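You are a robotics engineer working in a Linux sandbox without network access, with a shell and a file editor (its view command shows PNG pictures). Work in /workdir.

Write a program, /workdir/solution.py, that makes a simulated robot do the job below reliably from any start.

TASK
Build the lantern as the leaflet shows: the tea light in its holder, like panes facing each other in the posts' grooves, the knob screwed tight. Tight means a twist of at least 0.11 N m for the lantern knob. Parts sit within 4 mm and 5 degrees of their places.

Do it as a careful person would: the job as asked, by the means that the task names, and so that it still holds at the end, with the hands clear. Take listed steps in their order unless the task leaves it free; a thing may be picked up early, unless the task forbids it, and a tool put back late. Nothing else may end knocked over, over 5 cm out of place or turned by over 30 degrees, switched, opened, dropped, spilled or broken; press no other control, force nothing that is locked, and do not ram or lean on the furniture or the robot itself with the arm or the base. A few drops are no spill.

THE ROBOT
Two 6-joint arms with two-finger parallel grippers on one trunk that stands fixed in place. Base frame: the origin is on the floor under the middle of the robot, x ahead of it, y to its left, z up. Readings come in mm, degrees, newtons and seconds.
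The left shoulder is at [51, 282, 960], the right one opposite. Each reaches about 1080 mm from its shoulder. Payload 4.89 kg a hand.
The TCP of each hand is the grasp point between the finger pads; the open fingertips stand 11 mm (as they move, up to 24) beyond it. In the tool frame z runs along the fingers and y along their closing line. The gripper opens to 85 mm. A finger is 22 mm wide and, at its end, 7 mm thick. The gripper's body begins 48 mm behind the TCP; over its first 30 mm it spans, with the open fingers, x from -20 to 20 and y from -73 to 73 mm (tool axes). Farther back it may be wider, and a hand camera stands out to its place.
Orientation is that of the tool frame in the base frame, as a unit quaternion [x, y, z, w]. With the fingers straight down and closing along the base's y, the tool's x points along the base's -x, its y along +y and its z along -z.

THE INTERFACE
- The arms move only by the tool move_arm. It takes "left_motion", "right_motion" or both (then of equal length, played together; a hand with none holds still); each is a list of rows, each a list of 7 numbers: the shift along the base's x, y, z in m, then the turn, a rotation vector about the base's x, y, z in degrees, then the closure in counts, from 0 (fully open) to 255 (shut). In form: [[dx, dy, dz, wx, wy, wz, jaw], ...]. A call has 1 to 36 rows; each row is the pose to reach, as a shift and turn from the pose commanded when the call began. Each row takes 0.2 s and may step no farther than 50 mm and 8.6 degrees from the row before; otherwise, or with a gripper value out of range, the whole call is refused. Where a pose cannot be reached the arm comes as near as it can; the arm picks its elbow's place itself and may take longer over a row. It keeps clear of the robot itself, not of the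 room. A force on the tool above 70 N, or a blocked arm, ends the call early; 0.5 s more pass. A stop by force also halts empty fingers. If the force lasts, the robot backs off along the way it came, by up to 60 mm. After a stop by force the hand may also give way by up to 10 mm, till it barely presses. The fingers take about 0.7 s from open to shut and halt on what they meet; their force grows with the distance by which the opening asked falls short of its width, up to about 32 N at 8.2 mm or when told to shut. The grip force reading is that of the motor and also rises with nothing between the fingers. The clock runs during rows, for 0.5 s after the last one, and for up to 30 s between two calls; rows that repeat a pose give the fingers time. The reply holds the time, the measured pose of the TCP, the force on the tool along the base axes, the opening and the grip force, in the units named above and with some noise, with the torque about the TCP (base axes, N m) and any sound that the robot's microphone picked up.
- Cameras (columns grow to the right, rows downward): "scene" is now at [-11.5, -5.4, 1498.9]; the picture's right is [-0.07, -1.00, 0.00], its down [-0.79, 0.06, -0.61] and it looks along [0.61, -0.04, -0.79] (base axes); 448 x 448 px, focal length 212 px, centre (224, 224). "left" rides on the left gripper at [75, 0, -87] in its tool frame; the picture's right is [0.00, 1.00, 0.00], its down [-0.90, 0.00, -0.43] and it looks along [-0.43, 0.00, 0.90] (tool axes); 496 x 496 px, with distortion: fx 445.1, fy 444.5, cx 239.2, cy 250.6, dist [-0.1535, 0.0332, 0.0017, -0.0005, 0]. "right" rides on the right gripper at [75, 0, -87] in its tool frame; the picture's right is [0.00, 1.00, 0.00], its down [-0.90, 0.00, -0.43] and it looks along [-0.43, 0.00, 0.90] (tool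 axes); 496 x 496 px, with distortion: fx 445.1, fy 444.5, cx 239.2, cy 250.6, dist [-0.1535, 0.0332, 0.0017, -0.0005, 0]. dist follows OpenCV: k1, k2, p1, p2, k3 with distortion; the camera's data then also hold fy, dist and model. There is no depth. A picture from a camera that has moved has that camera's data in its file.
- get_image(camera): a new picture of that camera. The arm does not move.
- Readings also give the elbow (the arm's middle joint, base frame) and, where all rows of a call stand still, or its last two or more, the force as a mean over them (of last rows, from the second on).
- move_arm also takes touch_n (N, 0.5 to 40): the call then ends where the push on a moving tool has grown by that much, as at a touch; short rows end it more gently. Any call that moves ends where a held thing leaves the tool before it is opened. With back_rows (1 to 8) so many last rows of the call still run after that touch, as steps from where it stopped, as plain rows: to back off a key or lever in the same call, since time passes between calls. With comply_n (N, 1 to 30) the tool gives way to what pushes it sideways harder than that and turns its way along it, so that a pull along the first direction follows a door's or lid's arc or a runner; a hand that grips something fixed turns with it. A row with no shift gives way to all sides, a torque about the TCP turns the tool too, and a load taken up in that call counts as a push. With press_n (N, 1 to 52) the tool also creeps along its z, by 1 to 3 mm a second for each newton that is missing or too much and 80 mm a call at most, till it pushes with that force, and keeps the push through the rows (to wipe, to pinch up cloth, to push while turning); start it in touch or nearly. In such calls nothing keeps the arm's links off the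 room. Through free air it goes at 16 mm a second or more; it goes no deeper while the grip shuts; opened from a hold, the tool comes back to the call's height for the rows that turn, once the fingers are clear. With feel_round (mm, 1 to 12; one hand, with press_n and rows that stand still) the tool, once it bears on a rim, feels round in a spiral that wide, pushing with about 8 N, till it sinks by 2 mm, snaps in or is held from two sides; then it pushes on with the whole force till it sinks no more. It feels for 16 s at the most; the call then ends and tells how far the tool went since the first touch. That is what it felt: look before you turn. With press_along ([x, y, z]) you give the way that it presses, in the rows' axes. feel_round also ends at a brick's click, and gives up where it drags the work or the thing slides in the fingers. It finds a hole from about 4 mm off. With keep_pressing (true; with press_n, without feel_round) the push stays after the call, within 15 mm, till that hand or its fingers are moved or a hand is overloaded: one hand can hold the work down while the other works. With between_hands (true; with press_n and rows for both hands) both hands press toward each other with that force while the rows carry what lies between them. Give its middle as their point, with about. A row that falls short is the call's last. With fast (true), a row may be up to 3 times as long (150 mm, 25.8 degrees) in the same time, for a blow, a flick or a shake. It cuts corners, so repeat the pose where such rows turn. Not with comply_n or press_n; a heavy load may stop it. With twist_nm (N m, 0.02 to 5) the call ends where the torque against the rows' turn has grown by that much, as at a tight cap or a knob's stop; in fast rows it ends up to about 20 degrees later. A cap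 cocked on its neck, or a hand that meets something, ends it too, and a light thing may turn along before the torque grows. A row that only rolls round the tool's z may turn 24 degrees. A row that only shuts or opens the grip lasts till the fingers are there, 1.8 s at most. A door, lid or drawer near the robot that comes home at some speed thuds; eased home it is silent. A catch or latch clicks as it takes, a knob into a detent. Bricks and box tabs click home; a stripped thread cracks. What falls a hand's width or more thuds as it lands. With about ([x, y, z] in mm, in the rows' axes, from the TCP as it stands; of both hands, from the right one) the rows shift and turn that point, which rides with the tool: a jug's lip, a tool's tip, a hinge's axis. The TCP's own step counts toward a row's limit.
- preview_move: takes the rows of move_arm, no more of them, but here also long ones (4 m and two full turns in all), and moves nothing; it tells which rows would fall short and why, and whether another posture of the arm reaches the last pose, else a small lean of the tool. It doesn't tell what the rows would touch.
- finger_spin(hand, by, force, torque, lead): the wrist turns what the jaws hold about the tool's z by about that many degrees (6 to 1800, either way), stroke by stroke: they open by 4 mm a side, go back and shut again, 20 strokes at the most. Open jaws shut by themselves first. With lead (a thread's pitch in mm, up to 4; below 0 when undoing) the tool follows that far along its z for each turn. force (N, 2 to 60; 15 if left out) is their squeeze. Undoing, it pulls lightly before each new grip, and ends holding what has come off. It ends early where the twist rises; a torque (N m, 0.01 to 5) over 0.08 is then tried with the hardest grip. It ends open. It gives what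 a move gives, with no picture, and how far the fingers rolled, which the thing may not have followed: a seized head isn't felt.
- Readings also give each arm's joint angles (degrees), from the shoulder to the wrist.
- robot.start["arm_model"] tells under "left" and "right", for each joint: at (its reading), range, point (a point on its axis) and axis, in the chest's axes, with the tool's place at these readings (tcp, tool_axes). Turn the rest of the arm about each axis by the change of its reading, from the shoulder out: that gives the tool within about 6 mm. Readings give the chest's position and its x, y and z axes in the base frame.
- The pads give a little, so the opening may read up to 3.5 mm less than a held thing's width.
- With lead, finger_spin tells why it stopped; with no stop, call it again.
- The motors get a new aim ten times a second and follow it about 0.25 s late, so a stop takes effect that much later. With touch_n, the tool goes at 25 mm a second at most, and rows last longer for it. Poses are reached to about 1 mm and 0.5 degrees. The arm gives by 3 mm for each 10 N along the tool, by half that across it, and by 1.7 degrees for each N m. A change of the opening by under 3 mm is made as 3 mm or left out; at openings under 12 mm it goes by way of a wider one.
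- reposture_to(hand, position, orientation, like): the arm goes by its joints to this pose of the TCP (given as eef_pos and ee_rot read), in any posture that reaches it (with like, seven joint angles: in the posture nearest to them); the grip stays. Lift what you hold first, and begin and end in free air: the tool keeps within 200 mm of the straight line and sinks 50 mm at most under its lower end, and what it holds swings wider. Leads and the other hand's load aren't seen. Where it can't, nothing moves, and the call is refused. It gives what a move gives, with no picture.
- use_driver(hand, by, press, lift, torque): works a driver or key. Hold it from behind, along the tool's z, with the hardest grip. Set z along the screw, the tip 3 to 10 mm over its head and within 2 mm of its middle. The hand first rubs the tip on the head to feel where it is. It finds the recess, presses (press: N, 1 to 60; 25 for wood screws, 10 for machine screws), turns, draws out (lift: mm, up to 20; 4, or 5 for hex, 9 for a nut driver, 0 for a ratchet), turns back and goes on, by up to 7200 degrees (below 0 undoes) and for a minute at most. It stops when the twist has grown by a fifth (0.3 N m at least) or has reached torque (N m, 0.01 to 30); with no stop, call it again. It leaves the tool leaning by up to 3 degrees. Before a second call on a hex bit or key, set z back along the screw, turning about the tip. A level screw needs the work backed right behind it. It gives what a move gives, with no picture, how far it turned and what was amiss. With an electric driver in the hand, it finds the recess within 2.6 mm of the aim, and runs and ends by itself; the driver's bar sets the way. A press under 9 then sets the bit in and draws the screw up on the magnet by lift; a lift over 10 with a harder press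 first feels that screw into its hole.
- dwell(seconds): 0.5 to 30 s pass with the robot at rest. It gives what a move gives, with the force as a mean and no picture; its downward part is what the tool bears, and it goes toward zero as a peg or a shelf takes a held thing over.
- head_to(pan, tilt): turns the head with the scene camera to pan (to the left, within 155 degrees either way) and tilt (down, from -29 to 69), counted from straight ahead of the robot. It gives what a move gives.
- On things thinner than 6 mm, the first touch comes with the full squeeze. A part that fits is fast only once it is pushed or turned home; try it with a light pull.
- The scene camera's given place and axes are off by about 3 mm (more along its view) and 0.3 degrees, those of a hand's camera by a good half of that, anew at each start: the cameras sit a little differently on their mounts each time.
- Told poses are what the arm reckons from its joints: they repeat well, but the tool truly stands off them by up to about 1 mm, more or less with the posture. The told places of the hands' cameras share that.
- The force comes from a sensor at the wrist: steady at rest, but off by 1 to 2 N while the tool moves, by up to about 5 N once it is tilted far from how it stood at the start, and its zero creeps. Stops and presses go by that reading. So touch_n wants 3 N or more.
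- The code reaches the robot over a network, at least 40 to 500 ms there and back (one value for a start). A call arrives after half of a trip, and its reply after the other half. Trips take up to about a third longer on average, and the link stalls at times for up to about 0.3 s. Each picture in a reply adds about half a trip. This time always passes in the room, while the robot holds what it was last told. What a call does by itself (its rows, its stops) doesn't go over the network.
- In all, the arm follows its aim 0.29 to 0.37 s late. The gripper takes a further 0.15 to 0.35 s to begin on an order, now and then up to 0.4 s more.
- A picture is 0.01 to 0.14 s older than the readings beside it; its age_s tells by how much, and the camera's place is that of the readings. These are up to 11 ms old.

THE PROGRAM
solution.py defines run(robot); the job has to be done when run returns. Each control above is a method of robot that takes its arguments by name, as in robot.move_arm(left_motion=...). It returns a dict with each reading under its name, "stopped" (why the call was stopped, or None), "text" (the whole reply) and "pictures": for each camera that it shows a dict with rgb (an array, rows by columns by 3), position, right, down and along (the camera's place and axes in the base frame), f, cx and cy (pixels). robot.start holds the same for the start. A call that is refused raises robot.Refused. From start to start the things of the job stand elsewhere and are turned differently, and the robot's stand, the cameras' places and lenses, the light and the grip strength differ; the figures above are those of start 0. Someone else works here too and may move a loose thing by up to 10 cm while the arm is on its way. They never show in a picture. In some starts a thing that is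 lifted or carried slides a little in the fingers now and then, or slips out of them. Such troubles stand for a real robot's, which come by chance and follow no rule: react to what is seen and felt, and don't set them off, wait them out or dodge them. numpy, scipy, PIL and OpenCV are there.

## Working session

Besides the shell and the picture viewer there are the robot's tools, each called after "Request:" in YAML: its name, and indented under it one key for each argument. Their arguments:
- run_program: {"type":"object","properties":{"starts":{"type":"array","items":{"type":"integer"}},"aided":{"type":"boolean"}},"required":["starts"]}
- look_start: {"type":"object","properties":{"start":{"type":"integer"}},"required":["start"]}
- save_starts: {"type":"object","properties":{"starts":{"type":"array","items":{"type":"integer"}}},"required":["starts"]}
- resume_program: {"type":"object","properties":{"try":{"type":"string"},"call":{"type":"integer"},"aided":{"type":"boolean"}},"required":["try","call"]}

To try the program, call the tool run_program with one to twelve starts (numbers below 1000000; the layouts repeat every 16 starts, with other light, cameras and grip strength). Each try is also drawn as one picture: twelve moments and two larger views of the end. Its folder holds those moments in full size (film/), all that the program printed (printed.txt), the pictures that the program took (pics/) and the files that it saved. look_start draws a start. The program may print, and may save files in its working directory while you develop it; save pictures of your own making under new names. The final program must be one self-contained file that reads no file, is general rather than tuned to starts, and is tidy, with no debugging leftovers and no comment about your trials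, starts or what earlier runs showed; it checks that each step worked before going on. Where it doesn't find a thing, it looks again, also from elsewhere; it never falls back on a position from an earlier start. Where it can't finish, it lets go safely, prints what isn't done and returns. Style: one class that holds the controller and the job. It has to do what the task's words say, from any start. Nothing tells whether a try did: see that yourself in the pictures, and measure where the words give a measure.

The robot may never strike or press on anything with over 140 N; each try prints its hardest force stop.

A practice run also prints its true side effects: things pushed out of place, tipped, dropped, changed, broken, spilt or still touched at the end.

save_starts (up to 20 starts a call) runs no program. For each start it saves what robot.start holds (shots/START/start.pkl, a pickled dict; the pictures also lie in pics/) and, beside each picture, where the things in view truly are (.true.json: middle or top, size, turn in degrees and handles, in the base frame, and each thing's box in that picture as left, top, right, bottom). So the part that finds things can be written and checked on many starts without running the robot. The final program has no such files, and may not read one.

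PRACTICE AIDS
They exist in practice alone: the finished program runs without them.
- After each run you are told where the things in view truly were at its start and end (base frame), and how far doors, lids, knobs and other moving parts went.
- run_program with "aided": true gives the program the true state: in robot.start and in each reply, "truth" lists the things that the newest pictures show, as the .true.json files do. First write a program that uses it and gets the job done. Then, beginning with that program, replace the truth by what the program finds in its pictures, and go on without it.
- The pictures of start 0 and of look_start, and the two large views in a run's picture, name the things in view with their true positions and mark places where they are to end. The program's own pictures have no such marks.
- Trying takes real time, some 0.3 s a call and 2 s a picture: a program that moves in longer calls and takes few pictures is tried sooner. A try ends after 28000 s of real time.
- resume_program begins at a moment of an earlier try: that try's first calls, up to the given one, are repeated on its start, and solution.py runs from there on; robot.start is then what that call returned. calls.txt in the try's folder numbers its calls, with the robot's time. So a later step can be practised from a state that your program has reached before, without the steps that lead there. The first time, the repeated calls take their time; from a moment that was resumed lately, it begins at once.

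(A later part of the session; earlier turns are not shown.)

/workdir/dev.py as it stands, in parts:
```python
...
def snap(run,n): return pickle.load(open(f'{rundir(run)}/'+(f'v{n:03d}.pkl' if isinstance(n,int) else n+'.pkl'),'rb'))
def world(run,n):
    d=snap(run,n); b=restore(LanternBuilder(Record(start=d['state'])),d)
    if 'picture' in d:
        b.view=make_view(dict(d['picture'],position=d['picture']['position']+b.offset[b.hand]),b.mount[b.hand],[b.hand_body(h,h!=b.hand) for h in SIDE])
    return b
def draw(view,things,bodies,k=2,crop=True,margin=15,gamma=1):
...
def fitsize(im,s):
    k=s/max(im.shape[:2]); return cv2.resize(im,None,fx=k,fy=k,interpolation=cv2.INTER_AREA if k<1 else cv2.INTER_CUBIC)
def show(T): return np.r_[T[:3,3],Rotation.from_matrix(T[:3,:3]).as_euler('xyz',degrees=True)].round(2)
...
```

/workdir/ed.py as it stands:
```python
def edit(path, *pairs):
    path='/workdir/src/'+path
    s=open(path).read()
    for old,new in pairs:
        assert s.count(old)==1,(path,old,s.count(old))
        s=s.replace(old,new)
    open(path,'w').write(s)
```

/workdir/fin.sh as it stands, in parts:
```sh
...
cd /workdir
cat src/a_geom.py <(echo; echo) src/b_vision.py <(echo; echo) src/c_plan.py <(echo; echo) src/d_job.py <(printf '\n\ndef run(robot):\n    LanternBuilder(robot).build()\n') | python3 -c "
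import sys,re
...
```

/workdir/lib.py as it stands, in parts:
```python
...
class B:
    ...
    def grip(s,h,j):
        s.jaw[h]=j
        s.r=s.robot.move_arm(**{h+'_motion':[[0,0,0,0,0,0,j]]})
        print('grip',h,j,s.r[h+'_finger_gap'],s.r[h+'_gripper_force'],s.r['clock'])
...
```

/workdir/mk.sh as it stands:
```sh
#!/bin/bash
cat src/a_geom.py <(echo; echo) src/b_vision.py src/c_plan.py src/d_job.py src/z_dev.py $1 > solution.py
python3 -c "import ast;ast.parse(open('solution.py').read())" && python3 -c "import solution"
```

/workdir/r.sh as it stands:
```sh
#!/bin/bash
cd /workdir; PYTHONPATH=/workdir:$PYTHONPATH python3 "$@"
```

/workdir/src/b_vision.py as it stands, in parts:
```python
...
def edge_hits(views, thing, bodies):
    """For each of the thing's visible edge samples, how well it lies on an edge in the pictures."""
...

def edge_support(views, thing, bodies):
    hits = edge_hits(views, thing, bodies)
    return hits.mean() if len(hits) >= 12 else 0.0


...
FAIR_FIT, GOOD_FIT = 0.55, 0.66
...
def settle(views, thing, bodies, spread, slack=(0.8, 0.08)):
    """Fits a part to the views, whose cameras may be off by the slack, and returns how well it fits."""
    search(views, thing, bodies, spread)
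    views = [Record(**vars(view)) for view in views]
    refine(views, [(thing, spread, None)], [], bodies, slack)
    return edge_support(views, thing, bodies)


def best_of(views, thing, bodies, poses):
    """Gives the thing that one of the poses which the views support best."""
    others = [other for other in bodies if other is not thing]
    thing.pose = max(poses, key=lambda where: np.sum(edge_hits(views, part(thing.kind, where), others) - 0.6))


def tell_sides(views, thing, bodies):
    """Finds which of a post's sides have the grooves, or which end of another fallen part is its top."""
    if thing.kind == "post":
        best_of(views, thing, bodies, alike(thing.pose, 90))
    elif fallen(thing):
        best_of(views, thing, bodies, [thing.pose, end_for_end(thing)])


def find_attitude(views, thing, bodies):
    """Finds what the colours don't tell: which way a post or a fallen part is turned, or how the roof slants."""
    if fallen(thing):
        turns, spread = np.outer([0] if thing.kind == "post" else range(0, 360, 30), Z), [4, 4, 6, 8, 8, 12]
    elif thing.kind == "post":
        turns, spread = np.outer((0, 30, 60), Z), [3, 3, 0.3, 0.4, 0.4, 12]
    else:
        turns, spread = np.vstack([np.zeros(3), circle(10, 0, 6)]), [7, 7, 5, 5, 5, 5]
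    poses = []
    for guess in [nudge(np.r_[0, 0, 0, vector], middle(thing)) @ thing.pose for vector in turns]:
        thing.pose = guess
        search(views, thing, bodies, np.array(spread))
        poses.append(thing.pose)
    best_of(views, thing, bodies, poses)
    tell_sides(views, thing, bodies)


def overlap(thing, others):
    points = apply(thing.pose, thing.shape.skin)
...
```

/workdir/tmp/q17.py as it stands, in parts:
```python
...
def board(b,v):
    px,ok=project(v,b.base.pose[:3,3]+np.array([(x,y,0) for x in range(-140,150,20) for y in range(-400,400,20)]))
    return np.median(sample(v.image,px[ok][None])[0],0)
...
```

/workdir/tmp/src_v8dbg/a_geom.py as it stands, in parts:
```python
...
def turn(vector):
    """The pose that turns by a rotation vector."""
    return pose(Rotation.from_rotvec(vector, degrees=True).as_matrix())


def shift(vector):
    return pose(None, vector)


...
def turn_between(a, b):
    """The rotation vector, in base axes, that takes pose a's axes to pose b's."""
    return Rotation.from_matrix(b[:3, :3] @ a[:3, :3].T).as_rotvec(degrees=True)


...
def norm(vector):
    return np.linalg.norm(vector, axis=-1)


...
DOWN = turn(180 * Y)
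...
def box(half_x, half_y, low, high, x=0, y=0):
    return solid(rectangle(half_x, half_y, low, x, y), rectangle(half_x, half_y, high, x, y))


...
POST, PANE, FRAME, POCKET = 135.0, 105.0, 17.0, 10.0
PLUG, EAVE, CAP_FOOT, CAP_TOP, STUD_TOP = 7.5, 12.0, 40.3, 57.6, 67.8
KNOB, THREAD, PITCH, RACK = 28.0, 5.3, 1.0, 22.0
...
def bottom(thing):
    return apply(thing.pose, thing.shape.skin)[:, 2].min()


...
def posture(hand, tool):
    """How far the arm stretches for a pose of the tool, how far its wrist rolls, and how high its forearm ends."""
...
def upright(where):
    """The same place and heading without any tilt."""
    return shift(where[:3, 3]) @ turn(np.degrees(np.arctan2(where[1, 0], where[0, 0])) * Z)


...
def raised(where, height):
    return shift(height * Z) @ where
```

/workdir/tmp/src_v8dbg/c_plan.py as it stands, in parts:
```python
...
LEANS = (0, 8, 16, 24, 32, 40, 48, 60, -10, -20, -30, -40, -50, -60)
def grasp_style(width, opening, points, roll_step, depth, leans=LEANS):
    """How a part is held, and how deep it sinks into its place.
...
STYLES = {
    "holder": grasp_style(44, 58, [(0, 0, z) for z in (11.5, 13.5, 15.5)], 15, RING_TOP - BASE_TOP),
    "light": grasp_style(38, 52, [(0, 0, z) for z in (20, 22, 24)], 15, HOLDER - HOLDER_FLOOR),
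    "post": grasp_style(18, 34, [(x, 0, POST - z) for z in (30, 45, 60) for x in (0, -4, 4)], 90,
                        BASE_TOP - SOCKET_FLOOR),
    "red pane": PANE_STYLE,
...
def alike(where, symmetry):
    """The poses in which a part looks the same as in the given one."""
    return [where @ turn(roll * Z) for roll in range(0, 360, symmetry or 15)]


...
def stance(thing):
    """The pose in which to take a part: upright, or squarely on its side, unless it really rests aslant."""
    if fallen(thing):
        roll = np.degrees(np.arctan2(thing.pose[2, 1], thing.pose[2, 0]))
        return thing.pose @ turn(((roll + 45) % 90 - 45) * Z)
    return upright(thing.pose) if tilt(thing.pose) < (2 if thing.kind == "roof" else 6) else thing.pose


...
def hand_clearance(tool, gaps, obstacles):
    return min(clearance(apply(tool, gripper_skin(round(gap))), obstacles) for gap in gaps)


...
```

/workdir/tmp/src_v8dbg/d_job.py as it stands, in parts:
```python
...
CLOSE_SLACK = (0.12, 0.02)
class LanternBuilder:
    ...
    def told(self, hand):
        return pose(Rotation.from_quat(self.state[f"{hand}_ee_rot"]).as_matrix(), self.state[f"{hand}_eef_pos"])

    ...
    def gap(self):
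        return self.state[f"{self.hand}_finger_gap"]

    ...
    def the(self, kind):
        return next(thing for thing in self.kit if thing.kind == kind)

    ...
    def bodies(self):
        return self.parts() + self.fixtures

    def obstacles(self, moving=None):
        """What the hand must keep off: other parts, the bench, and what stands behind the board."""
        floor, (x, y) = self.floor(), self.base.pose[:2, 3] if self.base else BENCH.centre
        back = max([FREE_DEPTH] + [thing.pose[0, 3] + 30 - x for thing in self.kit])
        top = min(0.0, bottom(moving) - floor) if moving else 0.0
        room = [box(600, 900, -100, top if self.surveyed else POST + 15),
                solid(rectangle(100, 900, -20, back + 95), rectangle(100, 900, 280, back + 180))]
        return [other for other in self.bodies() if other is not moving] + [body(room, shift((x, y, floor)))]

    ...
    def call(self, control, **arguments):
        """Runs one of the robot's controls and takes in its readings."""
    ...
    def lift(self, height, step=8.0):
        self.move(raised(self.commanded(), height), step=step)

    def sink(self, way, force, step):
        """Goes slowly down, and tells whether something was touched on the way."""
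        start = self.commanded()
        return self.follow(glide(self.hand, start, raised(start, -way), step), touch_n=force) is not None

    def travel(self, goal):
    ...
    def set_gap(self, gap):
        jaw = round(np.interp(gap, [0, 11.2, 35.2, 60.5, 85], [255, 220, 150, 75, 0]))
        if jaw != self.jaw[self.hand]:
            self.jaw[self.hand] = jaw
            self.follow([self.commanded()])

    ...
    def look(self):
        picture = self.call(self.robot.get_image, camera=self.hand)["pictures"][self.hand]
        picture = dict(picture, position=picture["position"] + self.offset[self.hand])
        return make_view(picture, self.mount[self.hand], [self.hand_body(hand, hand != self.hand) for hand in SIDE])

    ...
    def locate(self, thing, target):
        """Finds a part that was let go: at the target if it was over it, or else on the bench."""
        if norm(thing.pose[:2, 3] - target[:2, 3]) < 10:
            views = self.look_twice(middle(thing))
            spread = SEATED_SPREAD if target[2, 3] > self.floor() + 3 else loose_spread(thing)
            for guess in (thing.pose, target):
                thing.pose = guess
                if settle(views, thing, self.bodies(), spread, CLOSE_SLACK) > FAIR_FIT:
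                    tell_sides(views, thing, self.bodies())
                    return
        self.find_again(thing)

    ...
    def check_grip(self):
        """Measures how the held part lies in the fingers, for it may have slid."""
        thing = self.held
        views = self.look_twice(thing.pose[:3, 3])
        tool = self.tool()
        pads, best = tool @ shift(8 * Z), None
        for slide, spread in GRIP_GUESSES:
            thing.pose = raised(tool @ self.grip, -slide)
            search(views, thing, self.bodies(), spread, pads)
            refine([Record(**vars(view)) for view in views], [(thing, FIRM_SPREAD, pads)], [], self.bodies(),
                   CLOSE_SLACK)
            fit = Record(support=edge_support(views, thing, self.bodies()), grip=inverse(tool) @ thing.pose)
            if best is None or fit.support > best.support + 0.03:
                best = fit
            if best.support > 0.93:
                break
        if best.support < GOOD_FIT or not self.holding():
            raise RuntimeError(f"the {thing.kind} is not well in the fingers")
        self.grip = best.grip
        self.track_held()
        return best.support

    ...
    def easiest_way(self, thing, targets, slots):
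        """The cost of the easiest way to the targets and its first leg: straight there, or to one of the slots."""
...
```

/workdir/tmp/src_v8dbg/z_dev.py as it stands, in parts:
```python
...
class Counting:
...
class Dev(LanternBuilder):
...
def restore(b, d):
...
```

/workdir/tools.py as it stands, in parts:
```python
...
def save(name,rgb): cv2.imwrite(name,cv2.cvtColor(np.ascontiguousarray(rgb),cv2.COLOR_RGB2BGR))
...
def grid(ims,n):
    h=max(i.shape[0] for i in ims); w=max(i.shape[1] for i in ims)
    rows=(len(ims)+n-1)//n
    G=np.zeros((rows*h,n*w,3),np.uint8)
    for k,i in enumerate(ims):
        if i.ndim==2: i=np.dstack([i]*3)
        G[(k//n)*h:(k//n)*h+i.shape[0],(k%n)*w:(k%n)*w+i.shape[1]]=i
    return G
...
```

Request:
resume_program:
  try: "037_start0"
  call: 68
  aided: true

```text
start 0: the program ran to its end; ended at 232 s after 24 calls; force stops 0; side effects: none; picture: runs/038_start0/film.png
truly, at the start (base frame, mm): tea light holder middle [766.0, 12.0, 776.0], turned -65.0 degrees; battery tea light middle [745.0, -235.0, 790.0], turned -90.0 degrees; lantern post middle [655.0, 55.0, 836.0], turned 0.0 degrees; lantern post middle [655.0, 110.0, 836.0], turned -90.0 degrees; lantern post middle [655.0, 165.0, 836.0], turned 180.0 degrees; lantern post middle [655.0, 220.0, 836.0], turned -90.0 degrees; berry pane middle [766.0, 235.0, 821.0], turned -90.0 degrees; blue flower pane middle [766.0, 100.0, 821.0], turned -90.0 degrees; berry pane middle [826.0, 100.0, 821.0], turned -90.0 degrees; blue flower pane middle [826.0, 235.0, 821.0], turned -90.0 degrees; lantern top frame middle [657.0, -355.0, 777.0], turned -90.0 degrees; lantern roof middle [906.0, -303.0, 802.0], turned -30.0 degrees; lantern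 knob middle [851.0, -164.0, 783.0], turned -115.0 degrees; lantern base middle [730.0, -100.0, 783.0], turned -90.0 degrees; lantern work board middle [735.0, -100.0, 775.0], turned -90.0 degrees
truly, at the end (base frame, mm): tea light holder middle [766.0, 12.0, 776.0], turned -65.0 degrees; battery tea light middle [745.0, -235.0, 790.0], turned -90.0 degrees; lantern post middle [655.0, 55.0, 836.0], turned 0.0 degrees; lantern post middle [655.0, 110.0, 836.0], turned -90.0 degrees; lantern post middle [655.0, 165.0, 836.0], turned 180.0 degrees; lantern post middle [655.0, 220.0, 836.0], turned -90.0 degrees; berry pane middle [675.0, 432.0, 761.0], turned -91.0 degrees; blue flower pane middle [766.0, 100.0, 821.0], turned -90.0 degrees; berry pane middle [826.0, 100.0, 821.0], turned -90.0 degrees; blue flower pane middle [826.0, 235.0, 821.0], turned -90.0 degrees; lantern top frame middle [657.0, -355.0, 777.0], turned -90.0 degrees; lantern roof middle [906.0, -303.0, 802.0], turned -30.0 degrees; lantern knob middle [851.0, -164.0, 783.0], turned -115.0 degrees; 34 mm flat brush middle [778.0, 602.0, 774.0], turned -155.0 degrees; glue bowl middle [1020.0, 415.0, 780.0], turned -90.0 degrees; paint cup middle [1020.0, 300.0, 790.0], turned -90.0 degrees
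truly, parts that move: drying box door turns from 0 (shut) to 110 (open) degrees: 0 at the start, 0 to 0 on the way, 0 at the end
touch 60.4 0.2 [619.6, 538.8, 779.3] [-0.3, 1.0, 1.3] [([672.0, 430.0, 761.0], -90.0, 90)]
press 60.4 3.0 [619.9, 538.7, 779.1] [-2.8, -0.6, 10.7] [([672.0, 430.0, 761.0], -90.0, 90)]
drag 60.4 2.4 [631.5, 538.2, 779.2] [-7.6, 0.3, 11.8] [([672.0, 430.0, 761.0], -90.0, 90)]
clock: 201.3
left_eef_pos: [631.5, 538.2, 779.2]
left_ee_rot: [-0.001, 1.0, 0.001, 0.0]
left_ft_force: [-7.6, 0.3, 11.8]
left_ft_torque: [0.03, -0.03, 0.01]
left_finger_gap: 60.4
left_gripper_force: 2.4
left_joint angles: [-24.9, 31.1, 0.0, 109.5, 140.7, 90.1, -24.8]
left_elbow: [261.9, 505.9, 1324.1]
right_eef_pos: [429.5, -429.8, 1099.8]
right_ee_rot: [-0.001, 1.0, -0.001, 0.001]
right_ft_force: [-0.5, -0.1, -0.4]
right_ft_torque: [0.0, -0.08, 0.01]
right_finger_gap: 85.2
right_gripper_force: 0.1
right_joint angles: [-22.7, -20.2, 0.0, 112.7, 92.6, 90.0, -22.7]
right_elbow: [-73.0, -356.9, 1358.9]
left joints allow a turn about the tool's z of: [150.0, -200.0]
chest position: [-0.2, -0.2, 
touch 75.7 0.2 [637.0, 400.1, 775.1] [-0.4, 0.4, 1.6] [([672.0, 430.0, 761.0], -90.0, 90)]
ready 75.7 0.0 [636.7, 400.3, 778.0] [0.1, -0.5, 0.6] [([672.0, 430.0, 761.0], -90.0, 90)]
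gap 70 69.5 0.0 [636.7, 400.3, 778.0] [0.0, -0.6, 1.1] [([672.0, 430.0, 761.0], -90.0, 90)]
gap 66 65.6 0.0 [636.7, 400.3, 778.0] [-0.4, -0.9, 0.8] [([673.0, 430.0, 761.0], -90.0, 90)]
gap 62 61.5 0.0 [636.8, 400.2, 779.0] [-0.6, 0.2, 2.9] [([675.0, 432.0, 761.0], -91.0, 90)]
lift 61.5 0.0 [636.7, 400.1, 798.6] [0.4, -0.2, 0.0] [([675.0, 432.0, 761.0], -91.0, 90)]
lift 61.5 0.0 [636.8, 399.9, 878.1] [-0.4, 0.8, -0.3] [([675.0, 432.0, 761.0], -91.0, 90)]
```

```bash
cd /workdir; cat > e18.py <<'EOF'
def run(robot):
    b = restore(Dev(Counting(robot)), '/workdir/runs/037_start0/flat.pkl')
    def tell(tag): print(tag, b.gap(), b.state['left_gripper_force'], b.state['left_eef_pos'], b.state['left_ft_force'], [(t['centre'], t['yaw'], t['tilt']) for t in b.state.get('truth', []) if t['name'] == 'berry pane'][:1])
    b.set_gap(50)
    spot = shift((690, 430, 763 + 21 + 10)) @ DOWN
    b.travel(spot); b.sink(20, 4, 1.0); tell('touch')
    for force in (3, 6):
        r = b.call(b.robot.move_arm, left_motion=[[0, 0, 0, 0, 0, 0, b.jaw['left']]] * 6 + [[-0.003 * k, 0, 0, 0, 0, 0, b.jaw['left']] for k in range(1, 11)], press_n=force); b.look(); tell('drag'); b.aim['left'] = b.told('left')
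    b.lift(60)
    for yaw in (0, -20, 20):
      for roll in (90, -90):
        goal = shift((540, 430, 762)) @ turn(yaw * Z) @ turn(90 * Y) @ turn(roll * Z)
        a = b.aim['left']
        r = b.robot.preview_move(left_motion=[[*(g[:3, 3] - a[:3, 3]) / 1000, *turn_between(a, g), 200] for g in (shift((-80, 0, 100)) @ goal, shift((-80, 0, 0)) @ goal, goal)])
        print(yaw, roll, vars(posture('left', goal)), r['text'][-400:])
EOF
./mk.sh e18.py
```

```text
(no output)
```

Request:
resume_program:
  try: "037_start0"
  call: 68
  aided: true

```text
start 0: the program ran to its end; ended at 208 s after 14 calls; force stops 0; side effects: none; picture: runs/039_start0/film.png
truly, at the start (base frame, mm): tea light holder middle [766.0, 12.0, 776.0], turned -65.0 degrees; battery tea light middle [745.0, -235.0, 790.0], turned -90.0 degrees; lantern post middle [655.0, 55.0, 836.0], turned 0.0 degrees; lantern post middle [655.0, 110.0, 836.0], turned -90.0 degrees; lantern post middle [655.0, 165.0, 836.0], turned 180.0 degrees; lantern post middle [655.0, 220.0, 836.0], turned -90.0 degrees; berry pane middle [766.0, 235.0, 821.0], turned -90.0 degrees; blue flower pane middle [766.0, 100.0, 821.0], turned -90.0 degrees; berry pane middle [826.0, 100.0, 821.0], turned -90.0 degrees; blue flower pane middle [826.0, 235.0, 821.0], turned -90.0 degrees; lantern top frame middle [657.0, -355.0, 777.0], turned -90.0 degrees; lantern roof middle [906.0, -303.0, 802.0], turned -30.0 degrees; lantern knob middle [851.0, -164.0, 783.0], turned -115.0 degrees; lantern base middle [730.0, -100.0, 783.0], turned -90.0 degrees; lantern work board middle [735.0, -100.0, 775.0], turned -90.0 degrees
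truly, at the end (base frame, mm): tea light holder middle [766.0, 12.0, 776.0], turned -65.0 degrees; battery tea light middle [745.0, -235.0, 790.0], turned -90.0 degrees; lantern post middle [655.0, 55.0, 836.0], turned 0.0 degrees; lantern post middle [655.0, 110.0, 836.0], turned -90.0 degrees; lantern post middle [655.0, 165.0, 836.0], turned 180.0 degrees; lantern post middle [655.0, 220.0, 836.0], turned -90.0 degrees; berry pane middle [623.0, 430.0, 761.0], turned -90.0 degrees; blue flower pane middle [766.0, 100.0, 821.0], turned -90.0 degrees; berry pane middle [826.0, 100.0, 821.0], turned -90.0 degrees; blue flower pane middle [826.0, 235.0, 821.0], turned -90.0 degrees; lantern top frame middle [657.0, -355.0, 777.0], turned -90.0 degrees; lantern roof middle [906.0, -303.0, 802.0], turned -30.0 degrees; lantern knob middle [851.0, -164.0, 783.0], turned -115.0 degrees; woven mat middle [770.0, 789.0, 764.0], turned -94.0 degrees; berry print dish middle [748.0, 799.0, 781.0], turned -90.0 degrees; glue bowl middle [1020.0, 415.0, 780.0], turned -90.0 degrees
touch 49.1 0.1 [689.5, 428.7, 784.3] [-0.4, 0.2, 0.9] [([672.0, 430.0, 761.0], -90.0, 90)]
drag 49.6 0.3 [659.5, 428.3, 784.3] [1.1, -0.4, 3.2] [([650.0, 430.0, 761.0], -90.0, 90)]
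drag 49.6 0.9 [629.9, 428.6, 784.3] [2.8, -0.2, 5.6] [([623.0, 430.0, 761.0], -90.0, 90)]
0 90 {'stretch': np.float64(357.2002239640955), 'roll': np.float64(89.99999999999999), 'height': np.float64(662.0)} left hand would fall short: row 1, 2, 3 (row 1: joint 4 at its end (1 is at the shoulder); short by 52.0 mm and 36.0 degrees; another posture of the arm reaches the last pose)
0 -90 {'stretch': np.float64(357.2002239640955), 'roll': np.float64(-90.0), 'height': np.float64(662.0)} left hand would fall short: row 1, 2, 3 (row 1: the arm would meet the robot's body; short by 56.0 mm and 39.0 degrees; another posture of the arm reaches the last pose)
-20 90 {'stretch': np.float64(378.4943696182468), 'roll': np.float64(89.99999999999996), 'height': np.float64(662.0)} left hand would fall short: row 1, 2, 3 (row 1: the arm would meet the robot's body; short by 61.0 mm and 47.0 degrees; another posture of the arm reaches the last pose)
-20 -90 {'stretch': np.float64(378.4943696182468), 'roll': np.float64(-90.00000000000003), 'height': np.float64(662.0)} left hand would fall short: row 1, 2, 3 (row 1: the arm would meet the robot's body; short by 44.0 mm and 28.0 degrees; another posture of the arm reaches the last pose)
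20 90 {'stretch': np.float64(374.09521895544395), 'roll': np.float64(89.99999999999999), 'height': np.float64(662.0)} left hand would fall short: row 1, 2, 3 (row 1: joint 4 at its end (1 is at the shoulder); short by 40.0 mm and 25.0 degrees; another posture of the arm reaches the last pose)
20 -90 {'stretch': np.float64(374.09521895544395), 'roll': np.float64(-89.99999999999999), 'height': np.float64(662.0)} left hand would fall short: row 1, 2, 3 (row 1: the arm would meet the robot's body; short by 62.0 mm and 48.0 degrees; another posture of the arm reaches the last pose)
```

```bash
cd /workdir; cat > tmp/q39.py <<'EOF'
from dev import *
ims=[]
for n in (60,61,62,63):
    b=world('030_start28',n); l=b.the('light'); 
    if n<62: l.pose=world('030_start28',62).the('light').pose
    im=draw(b.view,[l,b.the('holder')],b.bodies(),k=4,margin=30); ims.append(fitsize(im,400))
for n in (276,277,278,279):
    b=world('030_start27',n); ims.append(fitsize(draw(b.view,[b.the('knob')],b.bodies(),k=3,margin=70),400))
save('tmp/a.png',grid(ims,4))
EOF
./r.sh tmp/q39.py; grep -n "knob" runs/030_start27/log.txt | cut -c1-170 | head -24
```

```text
284:[1220] c703 v250 plan knob right 15 [ 892.26  -94.46  803.85 -179.27    7.84 -119.9 ] [ 730.26 -100.37  971.97    0.      0.    -44.92]
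285:[1231] c707 v251 sight knob 0.94 [ 0.4  -0.69 -0.15 -0.16 -0.19  0.01]
286:[1232] c709 v252 sight knob 0.93 [-0.02  0.67 -0.17  0.82  0.04 -0.02]
287:[1236] c712 v253 sight knob 0.94 [-0.13  0.36 -0.07  0.12  0.29  0.  ]
288:[1244] c716 v253 DROPPED knob row 3 of 5 [894.38 -92.33 797.06   0.     0.    -0.01]
296:[1279] c737 v261 FOUND knob [894.28 -93.   769.25   0.4   -1.15 -27.67] moved [ 0.29 -0.14  0.33]
297:[1279] c737 v261 placed knob 0.96 [ 110.94  121.04 -202.72    0.4    -1.15   17.25]
299:[1279] c737 v261 plan knob right 15 [ 892.4   -95.1   803.93 -178.84    8.4  -117.5 ] [ 730.26 -100.37  971.97    0.      0.    -74.92]
300:[1295] c741 v262 sight knob 0.96 [-0.22  0.65 -0.4   0.09  0.51  0.  ]
301:[1297] c743 v263 sight knob 0.15 [0. 0. 0. 0. 0. 0.]
303:[1297] c743 v263 MISHAP RuntimeError: the knob is not where it was 43.9 [891.7, -94.3, 828.8]
305:[1311] c750 v265 FOUND knob [855.13 -49.   769.13   0.01  -0.77   0.  ] moved [-38.94  43.35   0.28]
306:[1311] c750 v265 placed knob 0.91 [ -17.11  133.93 -202.84    0.01   -0.77   74.92]
308:[1311] c750 v265 plan knob right 44 [ 856.46  -50.77  800.86 -179.44    7.46  -44.92] [ 730.26 -100.37  971.97    0.      0.   -119.92]
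309:[1331] c754 v266 sight knob 0.97 [-0.3   0.15 -0.43 -0.14  0.54  0.  ]
310:[1332] c756 v267 sight knob 0.96 [-0.21  0.32 -0.17  0.51  0.58  0.  ]
311:[1336] c759 v268 sight knob 0.97 [ 0.    0.29 -0.08 -0.02  0.15  0.  ]
316:[1382] c772 v271 FOUND knob [ 916.12 -166.48  766.78    7.15   65.53  -56.77] moved [  93.73 -102.33 -231.05]
317:[1382] c772 v271 placed knob 0.27 [ -35.41  194.06 -205.18    7.15   65.53   63.15]
319:[1382] c772 v271 plan knob right 68 [ 921.46 -187.44  790.19  162.74  -15.9   127.97] [ 730.26 -100.37  971.97    0.      0.      0.08]
320:[1403] c775 v272 sight knob 0.86 [-0.62  0.37 -0.37  1.04 -0.56  2.13]
321:[1405] c777 v273 sight knob 0.94 [ 0.04  0.    0.06 -1.16  0.53 -1.29]
323:[1409] c779 v273 MISHAP RuntimeError: the fingers met something on their way to the knob 43.9 [921.6, -186.5, 795.9]
325:[1420] c785 v275 FOUND knob [ 917.25 -164.78  765.59    4.64   65.91  -58.89] moved [ 1.71  1.33 -0.89]
```

View /workdir/tmp/a.png

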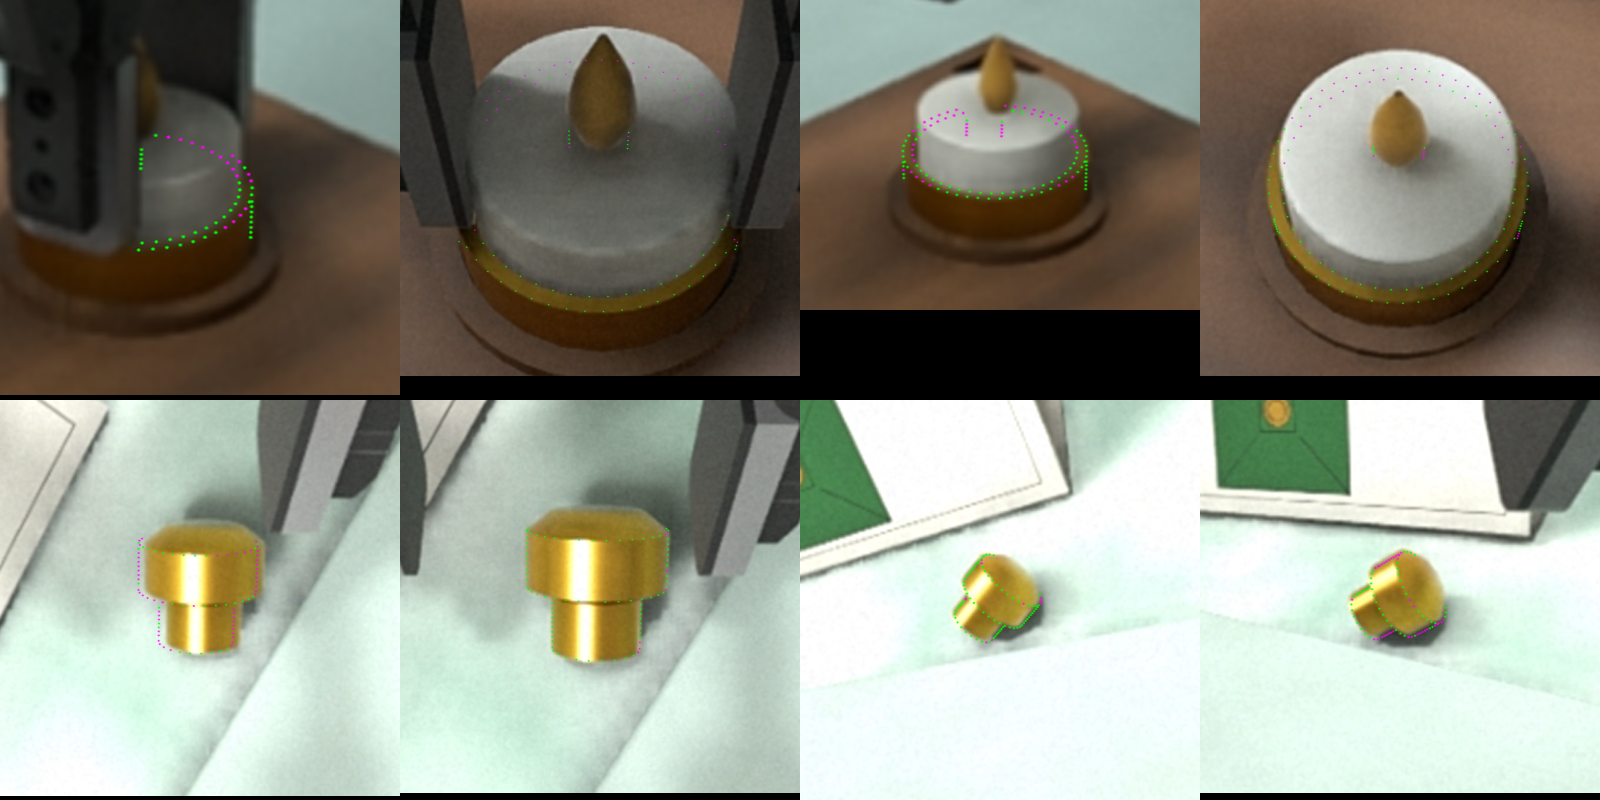

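```bash
cd /workdir; cat > tmp/e_5.py <<'EOF'
from ed import edit
edit('b_vision.py',
('''def edge_support(views, thing, bodies):
    hits = edge_hits(views, thing, bodies)
    return hits.mean() if len(hits) >= 12 else 0.0
''','''def edge_support(views, thing, bodies, expected=18):
    """The share of the visible edge samples that lie on edges; less if fewer than expected are visible."""
    hits = edge_hits(views, thing, bodies)
    return hits.sum() / max(len(hits), expected)
'''))
edit('d_job.py',
('''        pads, best = tool @ shift(8 * Z), None
''','''        pads, best = tool @ shift(8 * Z), None
        expected = max(18, 0.75 * len(edge_hits(views, thing, self.bodies())))
'''),
('''support=edge_support(views, thing, self.bodies()), grip''','''support=edge_support(views, thing, self.bodies(), expected), grip'''),
('''            for guess in (thing.pose, target):
                thing.pose = guess
                if settle(views, thing, self.bodies(), spread, CLOSE_SLACK) > FAIR_FIT:
                    tell_sides(views, thing, self.bodies())
                    return
''','''            poses = []
            for guess in (thing.pose, target):
                thing.pose = guess
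                if settle(views, thing, self.bodies(), spread, CLOSE_SLACK) > FAIR_FIT:
                    poses.append(thing.pose)
            if poses:
                best_of(views, thing, self.bodies(), poses)
                tell_sides(views, thing, self.bodies())
                return
'''),
('''"""What the hand must keep off: other parts, the bench, and what stands behind the board."""''',
 '''"""What the hand must keep off: other parts, the bench, the board, and what stands behind it."""'''),
('''        room = [box(600, 900, -100, top if self.surveyed else POST + 15),
''','''        room = [box(600, 900, -100, top if self.surveyed else POST + 15), box(165, 420, -100, 0, x=5),
'''))
EOF
./r.sh tmp/e_5.py
cat > tmp/q40.py <<'EOF'
from dev import *
import re, sys
from multiprocessing import Pool
cases=[]
for f in sorted(glob.glob('runs/02[678]*/log.txt')+glob.glob('runs/030*/log.txt')):
    k=0
    for l in open(f):
        m=re.match(r'\[\d+\] c\d+ v(\d+) grip ([\d.]+) \[([^\]]*)\].* at \[([^\]]*)\]',l)
        if m:
            k+=1; g=np.array(m[3].split(),float); at=np.array(m[4].split(),float)
            if norm(g[:3])>3 or float(m[2])<0.76 or (abs(at[2])<3 and k%45==0): cases.append((f.split('/')[1],int(m[1]),float(m[2]),g))
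def go(c):
    run,n,s,g=c; b=world(run,n); pics=[snap(run,n-1)['picture'],snap(run,n)['picture']]
    b.robot=Record(Refused=KeyError,get_image=lambda camera:{'pictures':{camera:pics.pop(0)}})
    g0=b.grip
    try: new=b.check_grip()
    except RuntimeError as e: new=-1
    return run,n,b.held.kind,s,round(float(new),2),g[:3],show(shift(-8*Z)@b.grip@inverse(g0)@shift(8*Z))[:3]
if __name__=='__main__':
    print(len(cases))
    with Pool(2) as P: res=P.map(go,cases)
    for r in res:
        if abs(r[3]-r[4])>0.03 or norm(r[5]-r[6])>0.7: print(*r)
    print('min',sorted(r[4] for r in res)[:8])
EOF
time ./r.sh tmp/q40.py
```

```text
46
026_start129 138 red pane 0.72 0.74 [-0.4   0.28  0.39] [0.61 0.16 0.48]
026_start134 156 knob 0.56 0.93 [ 5.11 -0.02 -6.11] [ 4.2  -0.29 12.07]
026_start134 158 knob 0.63 0.9 [ 0.25 -0.05 -1.79] [-0.84  0.14 18.59]
027_start134 39 light 0.99 0.9 [-3.93 -0.15 14.9 ] [0.56 0.02 0.66]
030_start20 213 blue pane 0.89 0.86 [ 0.49  0.29 17.16] [ 0.25  0.24 16.82]
030_start28 61 light 0.99 0.93 [-3.38  0.24 14.29] [ 0.44 -0.1   1.01]
min [0.73, 0.74, 0.74, 0.75, 0.77, 0.8, 0.85, 0.85]
real	0m41.167s
user	1m20.590s
sys	0m0.281s
```

```bash
cd /workdir; (./r.sh t5.py 3 4 5 6 > tmp/o1.txt &  ./r.sh t5.py 9 0 8 1 > tmp/o2.txt; wait); cat tmp/o1.txt tmp/o2.txt; cat > tmp/q41.py <<'EOF'
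from dev import *
b=world('030_start27',279); k=b.the('knob'); print(show(k.pose), bottom(k))
targets=alike(raised(upright(b.the("roof").pose), CAP_TOP + THREAD), 0)
t=time.time(); way=b.easiest_way(k,targets,[k.home]); print(time.time()-t, way.cost, way.plan and (way.plan.hand, show(stance(k)@way.plan.grasp), show(way.plan.target), hand_clearance(stance(k)@way.plan.grasp,(44,28),b.obstacles(k))))
EOF
./r.sh tmp/q41.py
```

```text
3 26 hold:r0(11,657) ligh:r0(0,625) knob*:r0(0,731) post:r0(4,707) post:r0(4,723) post:r0(1,656) post:l0(1,728) blue:r0(9,763) red :l8(18,764) red :r16(26,773) blue:l0(14,790) fram:r0(15,670) roof:r0(9,780) knob:r0(6,681) spin r 675 695
4 14 hold:r0(7,647) ligh:l0(0,651) post:l0(5,737) post:l0(4,685) post:r0(4,715) post:l0(1,603) blue:l0(5,742) red :l0(5,679) red :l0(5,730) blue:l0(5,666) fram:r0(15,705) roof:r0(1,703) knob:r0(6,770) spin r 699 719
5 19 hold:r0(7,596) ligh:r0(13,600) post:r0(4,685) post:r0(4,722) post:r0(1,648) post:l0(1,660) blue:r0(6,752) red :l0(5,730) red :l0(14,790) blue:l0(5,724) fram:r0(15,651) roof:r0(1,645) knob:r0(12,721) spin r 652 674
6 21 hold:r0(7,686) ligh:r0(0,690) post:r8(12,737) post:r0(13,791) post:r0(1,723) post:l0(1,737) blue:r16(32,789) red :l8(19,774) red :l24(37,772) blue:l8(19,772) fram:r0(15,735) roof:r8(14,766) knob:r16(20,759) spin r 736 755
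9 24 hold:l0(10,676) ligh:r0(0,624) post:r0(4,718) post:r0(7,758) post:l0(2,691) post:l0(1,630) red :l0(10,768) blue:l0(8,759) blue:l0(5,704) red :l0(5,694) fram:r0(15,677) roof:r0(1,734) knob:r8(27,764) spin r 675 695
0 23 hold:r0(10,727) ligh:r0(0,645) post:r0(4,728) post:r0(6,756) post:r0(1,685) post:l0(1,698) blue:r0(14,791) red :l0(10,768) red :l16(26,766) blue:l0(8,759) fram:r0(15,692) roof:r0(5,760) knob:r8(15,745) spin r 694 713
8 58 hold:r0(7,714) ligh:r0(0,718) knob*:r16(20,765) post:r8(18,774) post:r16(27,782) post:r0(5,737) post:r0(6,766) blue:r24(46,791) blue:l24(44,784) red :l24(40,791) red *:l40(54,790) red :r24(54,791) fram:r0(18,758) roof:r16(21,763) knob:r8(8,728) spin r 762 780
1 57 hold:r0(7,699) ligh:r0(0,703) post:r0(11,768) post:r8(19,777) post:r0(4,712) post:r0(5,739) blue:r16(29,788) blue:l32(61,785) red :l40(56,782) red *:l48(66,792) red :r16(37,788) fram:r0(15,741) roof:r0(6,772) knob:r8(16,781) spin r 748 766
[ 915.6  -165.97  765.73   11.53   65.78  -50.13] 757.5202197356807
1.3979413509368896 1000 None
```

```bash
cd /workdir; cat > tmp/q41.py <<'EOF'
from dev import *
for n in (271,275,279):
  b=world('030_start27',n+1); k=b.the('knob'); print(show(k.pose), bottom(k))
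  targets=alike(raised(upright(b.the("roof").pose), CAP_TOP + THREAD), 0)
  for pts in ([(0, 0, 17), (0, 0, 14)],[(0, 0, 17), (0, 0, 14), (4,0,18),(-4,0,18)],[(0, 0, 17), (0, 0, 14), (5,0,19),(-5,0,19)]):
    STYLES['knob']=grasp_style(28, 44, pts, 15, STUD_TOP - CAP_TOP - THREAD, LEANS + (120, 132, 140, -120, -132, -140))
    t=time.time(); way=b.easiest_way(k,targets,[k.home]); print(round(time.time()-t,1), way.cost, way.plan and (way.plan.hand, show(stance(k)@way.plan.grasp), show(way.plan.grasp), show(way.plan.target), hand_clearance(stance(k)@way.plan.grasp,(44,28),b.obstacles(k))))
EOF
./r.sh tmp/q41.py
```

```text
[ 916.12 -166.48  766.78    7.15   65.53  -56.77] 758.5913498342155
1.6 1000 None
7.8 139.5891856530305 ('right', array([ 923.21, -181.44,  795.62, -180.  ,   -5.74,  115.39]), array([-19.49,   0.  ,  26.94, 180.  ,  60.  , 180.  ]), array([ 730.21, -100.75,  972.  ,    0.  ,    0.  ,   14.96]), np.float64(3.160390288410781))
6.3 117.20657154079828 ('right', array([ 920.48, -186.97,  795.78, -165.89,   14.55,  -54.71]), array([-18.06,  -4.84,  30.49, 180.  , -50.  ,  15.  ]), array([ 730.21, -100.75,  972.  ,    0.  ,    0.  ,  -90.04]), np.float64(0.9928458468851886))
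[ 917.25 -164.78  765.59    4.64   65.91  -58.89] 757.368767633768
1.4 1000 None
6.3 151.70441484311021 ('right', array([ 924.57, -179.77,  794.34,  180.  ,   -6.  ,  116.03]), array([-19.49,   0.  ,  26.94, 180.  ,  60.  , 180.  ]), array([ 730.21, -100.75,  972.  ,    0.  ,    0.  ,   14.96]), np.float64(2.2475386858449156))
5.5 151.29396067161042 ('right', array([ 924.79, -180.23,  795.67,  180.  ,   -6.  ,  116.03]), array([-20.49,   0.  ,  27.94, 180.  ,  60.  , 180.  ]), array([ 730.21, -100.75,  972.  ,    0.  ,    0.  ,   14.96]), np.float64(3.23954511847694))
[ 916.56 -165.36  766.25   11.24   65.52  -51.47] 758.0634335233118
1.3 1000 None
5.9 148.2814632962232 ('right', array([ 923.94, -180.34,  795.01,  180.  ,   -6.02,  116.21]), array([-19.49,   0.  ,  26.94, 180.  ,  60.  , 180.  ]), array([ 730.21, -100.75,  972.  ,    0.  ,    0.  ,   14.96]), np.float64(2.5846847576707432))
5.5 147.23098744738058 ('right', array([ 924.16, -180.8 ,  796.33,  180.  ,   -6.02,  116.21]), array([-20.49,   0.  ,  27.94, 180.  ,  60.  , 180.  ]), array([ 730.21, -100.75,  972.  ,    0.  ,    0.  ,   14.96]), np.float64(3.9047928877081404))
```

```bash
cd /workdir && cat fin.sh && wc -l src/*.py && cat src/c_plan.py
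```

```text
#!/bin/bash
cd /workdir
cat src/a_geom.py <(echo; echo) src/b_vision.py <(echo; echo) src/c_plan.py <(echo; echo) src/d_job.py <(printf '\n\ndef run(robot):\n    LanternBuilder(robot).build()\n') | python3 -c "
import sys,re
s=sys.stdin.read(); s=re.sub(r'\n{4,}','\n\n\n',s); open('solution.py','w').write(s)"
python3 - <<'PY'
import ast,re
s=open('/workdir/solution.py').read(); t=ast.parse(s)
print('lines',s.count('\n'),'longest',max(map(len,s.splitlines())))
names=set()
for n in ast.walk(t):
    if isinstance(n,(ast.FunctionDef,ast.ClassDef)): names.add(n.name)
    elif isinstance(n,ast.Name) and isinstance(n.ctx,ast.Store): names.add(n.id)
    elif isinstance(n,ast.alias): names.add(n.asname or n.name)
    elif isinstance(n,ast.arg): names.add(n.arg)
print('used once',[n for n in names if len(re.findall(r'\b'+n+r'\b',s))<2])
PY
python3 -c "import solution"; python3 -m pyflakes solution.py 2>/dev/null
  356 src/a_geom.py
  387 src/b_vision.py
  151 src/c_plan.py
  637 src/d_job.py
   85 src/z_dev.py
 1616 total
# ---------------------------------------------------------------- grasps and routes

PAD = 6.0
LEANS = (0, 8, 16, 24, 32, 40, 48, 60, -10, -20, -30, -40, -50, -60)


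def grasp_style(width, opening, points, roll_step, depth, leans=LEANS):
    """How a part is held, and how deep it sinks into its place.

    The points, best first, are where the pads bear, PAD mm behind the fingertips.
    """
    grasps = []
    for (rank, point), roll, lean in itertools.product(enumerate(points), range(0, 360, roll_step), leans):
        tool = turn(roll * Z) @ shift(point) @ pointing(0, lean) @ shift((PAD - tip_reach(width)) * Z)
        grasps.append(Record(tool=tool, lean=lean, cost=4 * rank + (lean if lean >= 0 else 10 - 1.5 * lean)))
    return Record(width=width, opening=opening, grasps=grasps, depth=depth)


PANE_STYLE = grasp_style(3, 26, [(x, 0, PANE - z) for z in (24, 15) for x in (0, 16)], 180,
                         SOCKET_FLOOR + POST - BASE_TOP)
STYLES = {
    "holder": grasp_style(44, 58, [(0, 0, z) for z in (11.5, 13.5, 15.5)], 15, RING_TOP - BASE_TOP),
    "light": grasp_style(38, 52, [(0, 0, z) for z in (20, 22, 24)], 15, HOLDER - HOLDER_FLOOR),
    "post": grasp_style(18, 34, [(x, 0, POST - z) for z in (30, 45, 60) for x in (0, -4, 4)], 90,
                        BASE_TOP - SOCKET_FLOOR),
    "red pane": PANE_STYLE,
    "blue pane": PANE_STYLE,
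    "frame": grasp_style(28, 44, [(0, y, z) for z in (8, 10) for y in (52, -52)], 90, POCKET),
    "roof": grasp_style(36, 54, [(0, 0, CAP_FOOT + z) for z in (7.5, 9.5, 12)], 90, PLUG),
    "knob": grasp_style(28, 44, [(0, 0, 17), (0, 0, 14)], 15, STUD_TOP - CAP_TOP - THREAD,
                        LEANS + (120, 132, 140, -120, -132, -140)),
}


def rack_depth(thing):
    """How deep a loose part stands: posts and panes are in racks, the rest on the bench."""
    return RACK if thing.shape.height > 100 else 0.0


def alike(where, symmetry):
    """The poses in which a part looks the same as in the given one."""
    return [where @ turn(roll * Z) for roll in range(0, 360, symmetry or 15)]


def stopovers(thing, slots):
    """The places (each a list of poses) for setting a part down on its way; on its side if it is upside down."""
    if tilt(thing.pose) < 150:
        return [alike(slot, 90 if thing.kind == "post" else thing.shape.symmetry) for slot in slots]
    spots = slots + [shift(np.r_[thing.pose[:2, 3], bottom(thing)])]
    return [alike(heading @ resting_poses(thing.kind)[1], 0) for spot in spots for heading in alike(spot, 45)]


def stance(thing):
    """The pose in which to take a part: upright, or squarely on its side, unless it really rests aslant."""
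    if fallen(thing):
        roll = np.degrees(np.arctan2(thing.pose[2, 1], thing.pose[2, 0]))
        return thing.pose @ turn(((roll + 45) % 90 - 45) * Z)
    return upright(thing.pose) if tilt(thing.pose) < (2 if thing.kind == "roof" else 6) else thing.pose


def strain(hand, tools):
    """A cost for how near the arm comes to its limits at these poses; infinite beyond them.

    The last of its reach costs most, since that is needed to make up for a part that has slid.
    """
    cost = 0.0
    for tool in tools:
        if not reachable(hand, tool):
            return np.inf
        arm = posture(hand, tool)
        reach = np.interp(FULL_STRETCH - arm.stretch, [0, 20, 70], [110, 9, 0])
        cost = max(cost, reach + abs(arm.roll) / 30 + max(0, 940 - arm.height) / 2)
    return cost


def hand_clearance(tool, gaps, obstacles):
    return min(clearance(apply(tool, gripper_skin(round(gap))), obstacles) for gap in gaps)


def shaft_clearance(tool, gaps, obstacles):
    """The least room that the hand has at a pose and on its way straight up from there."""
    room = hand_clearance(tool, gaps, obstacles)
    for height in range(15, 200, 15):
        if room > 0:
            room = min(room, hand_clearance(raised(tool, height), gaps[:1], obstacles) - 1)
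    return room


def plan_transfer(thing, targets, obstacles, depth, lean=180):
    """The easiest hand, grasp and target for taking a part from where it is to one of the targets."""
    style = STYLES[thing.kind]
    start, gaps = stance(thing), (style.opening, style.width)
    picks = []
    for hand, grasp in itertools.product(SIDE, (grasp for grasp in style.grasps if abs(grasp.lean) <= lean)):
        tool = start @ grasp.tool
        picks.append((grasp.cost + strain(hand, [tool, raised(tool, 45)]), hand, grasp.tool))
    best = None
    for cost, hand, grasp in sorted(picks, key=lambda pick: pick[0]):
        if cost >= (best.cost if best else np.inf):
            break
        room = shaft_clearance(start @ grasp, gaps, obstacles)
        if room < 0.8:
            continue
        costs = [cost + 2 * max(0, 8 - room) + norm(turn_between(start, target)) / 60
                 + strain(hand, [target @ grasp, raised(target @ grasp, depth + 8)]) for target in targets]
        for k in np.argsort(costs):
            if costs[k] >= (best.cost if best else np.inf):
                break
            if shaft_clearance(targets[k] @ grasp, gaps, obstacles) > 0.8:
                best = Record(cost=costs[k], hand=hand, grasp=grasp, target=targets[k], depth=depth)
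                break
    return best


def plan_route(hand, start, goal, points, obstacles, lowest):
    """A way up, across and down on which the points (in the tool frame) keep off the obstacles.

    On the way across they also stay above the height `lowest`. A short way may go straight.
    """
    least = min(0.5, *(clearance(apply(end, points), obstacles) - 1 for end in (start, goal)))
    low = max(end[2, 3] + max(0, lowest - apply(end, points)[:, 2].min()) for end in (start, goal))
    ways = [([start, goal], [least])] if norm(goal[:2, 3] - start[:2, 3]) < 30 else []
    for height in np.arange(low, low + 320, 20):
        tops = [drawn_in(hand, raised(end, height - end[2, 3])) for end in (start, goal)]
        ways.append(([start, *tops, goal], [least, 18, least]))
    for corners, margins in ways:
        if all(clearance(apply(drawn_in(hand, tool), points), obstacles) >= margin
               for a, b, margin in zip(corners, corners[1:], margins) for tool in glide(hand, a, b, 18)):
            return corners
    return None


def aimed(attitude, target, distance):
    """The tool's pose with this attitude in which its camera looks straight at a target."""
    camera = attitude @ CAMERA
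    return shift(target - distance * camera[:3, 2] - camera[:3, 3]) @ attitude


def vantages(target, distances):
    """Tool poses from which the hand's camera sees a target from above."""
    for distance, yaw, lean, sway in itertools.product(distances, range(0, 360, 30),
                                                       (-40, -25, -10, 5, 20), (0, -25, 25)):
        yield aimed(pointing(yaw, lean) @ turn(sway * X), target, distance)


def side_vantages(hand, target):
    """Tool poses from which the hand's camera sees a target aslant from the hand's own side, the best first."""
    for distance, yaw in itertools.product((380, 430, 480, 540), (45, 58, 32)):
        yield aimed(pointing(-yaw * SIDE[hand], 35), target, distance)
```

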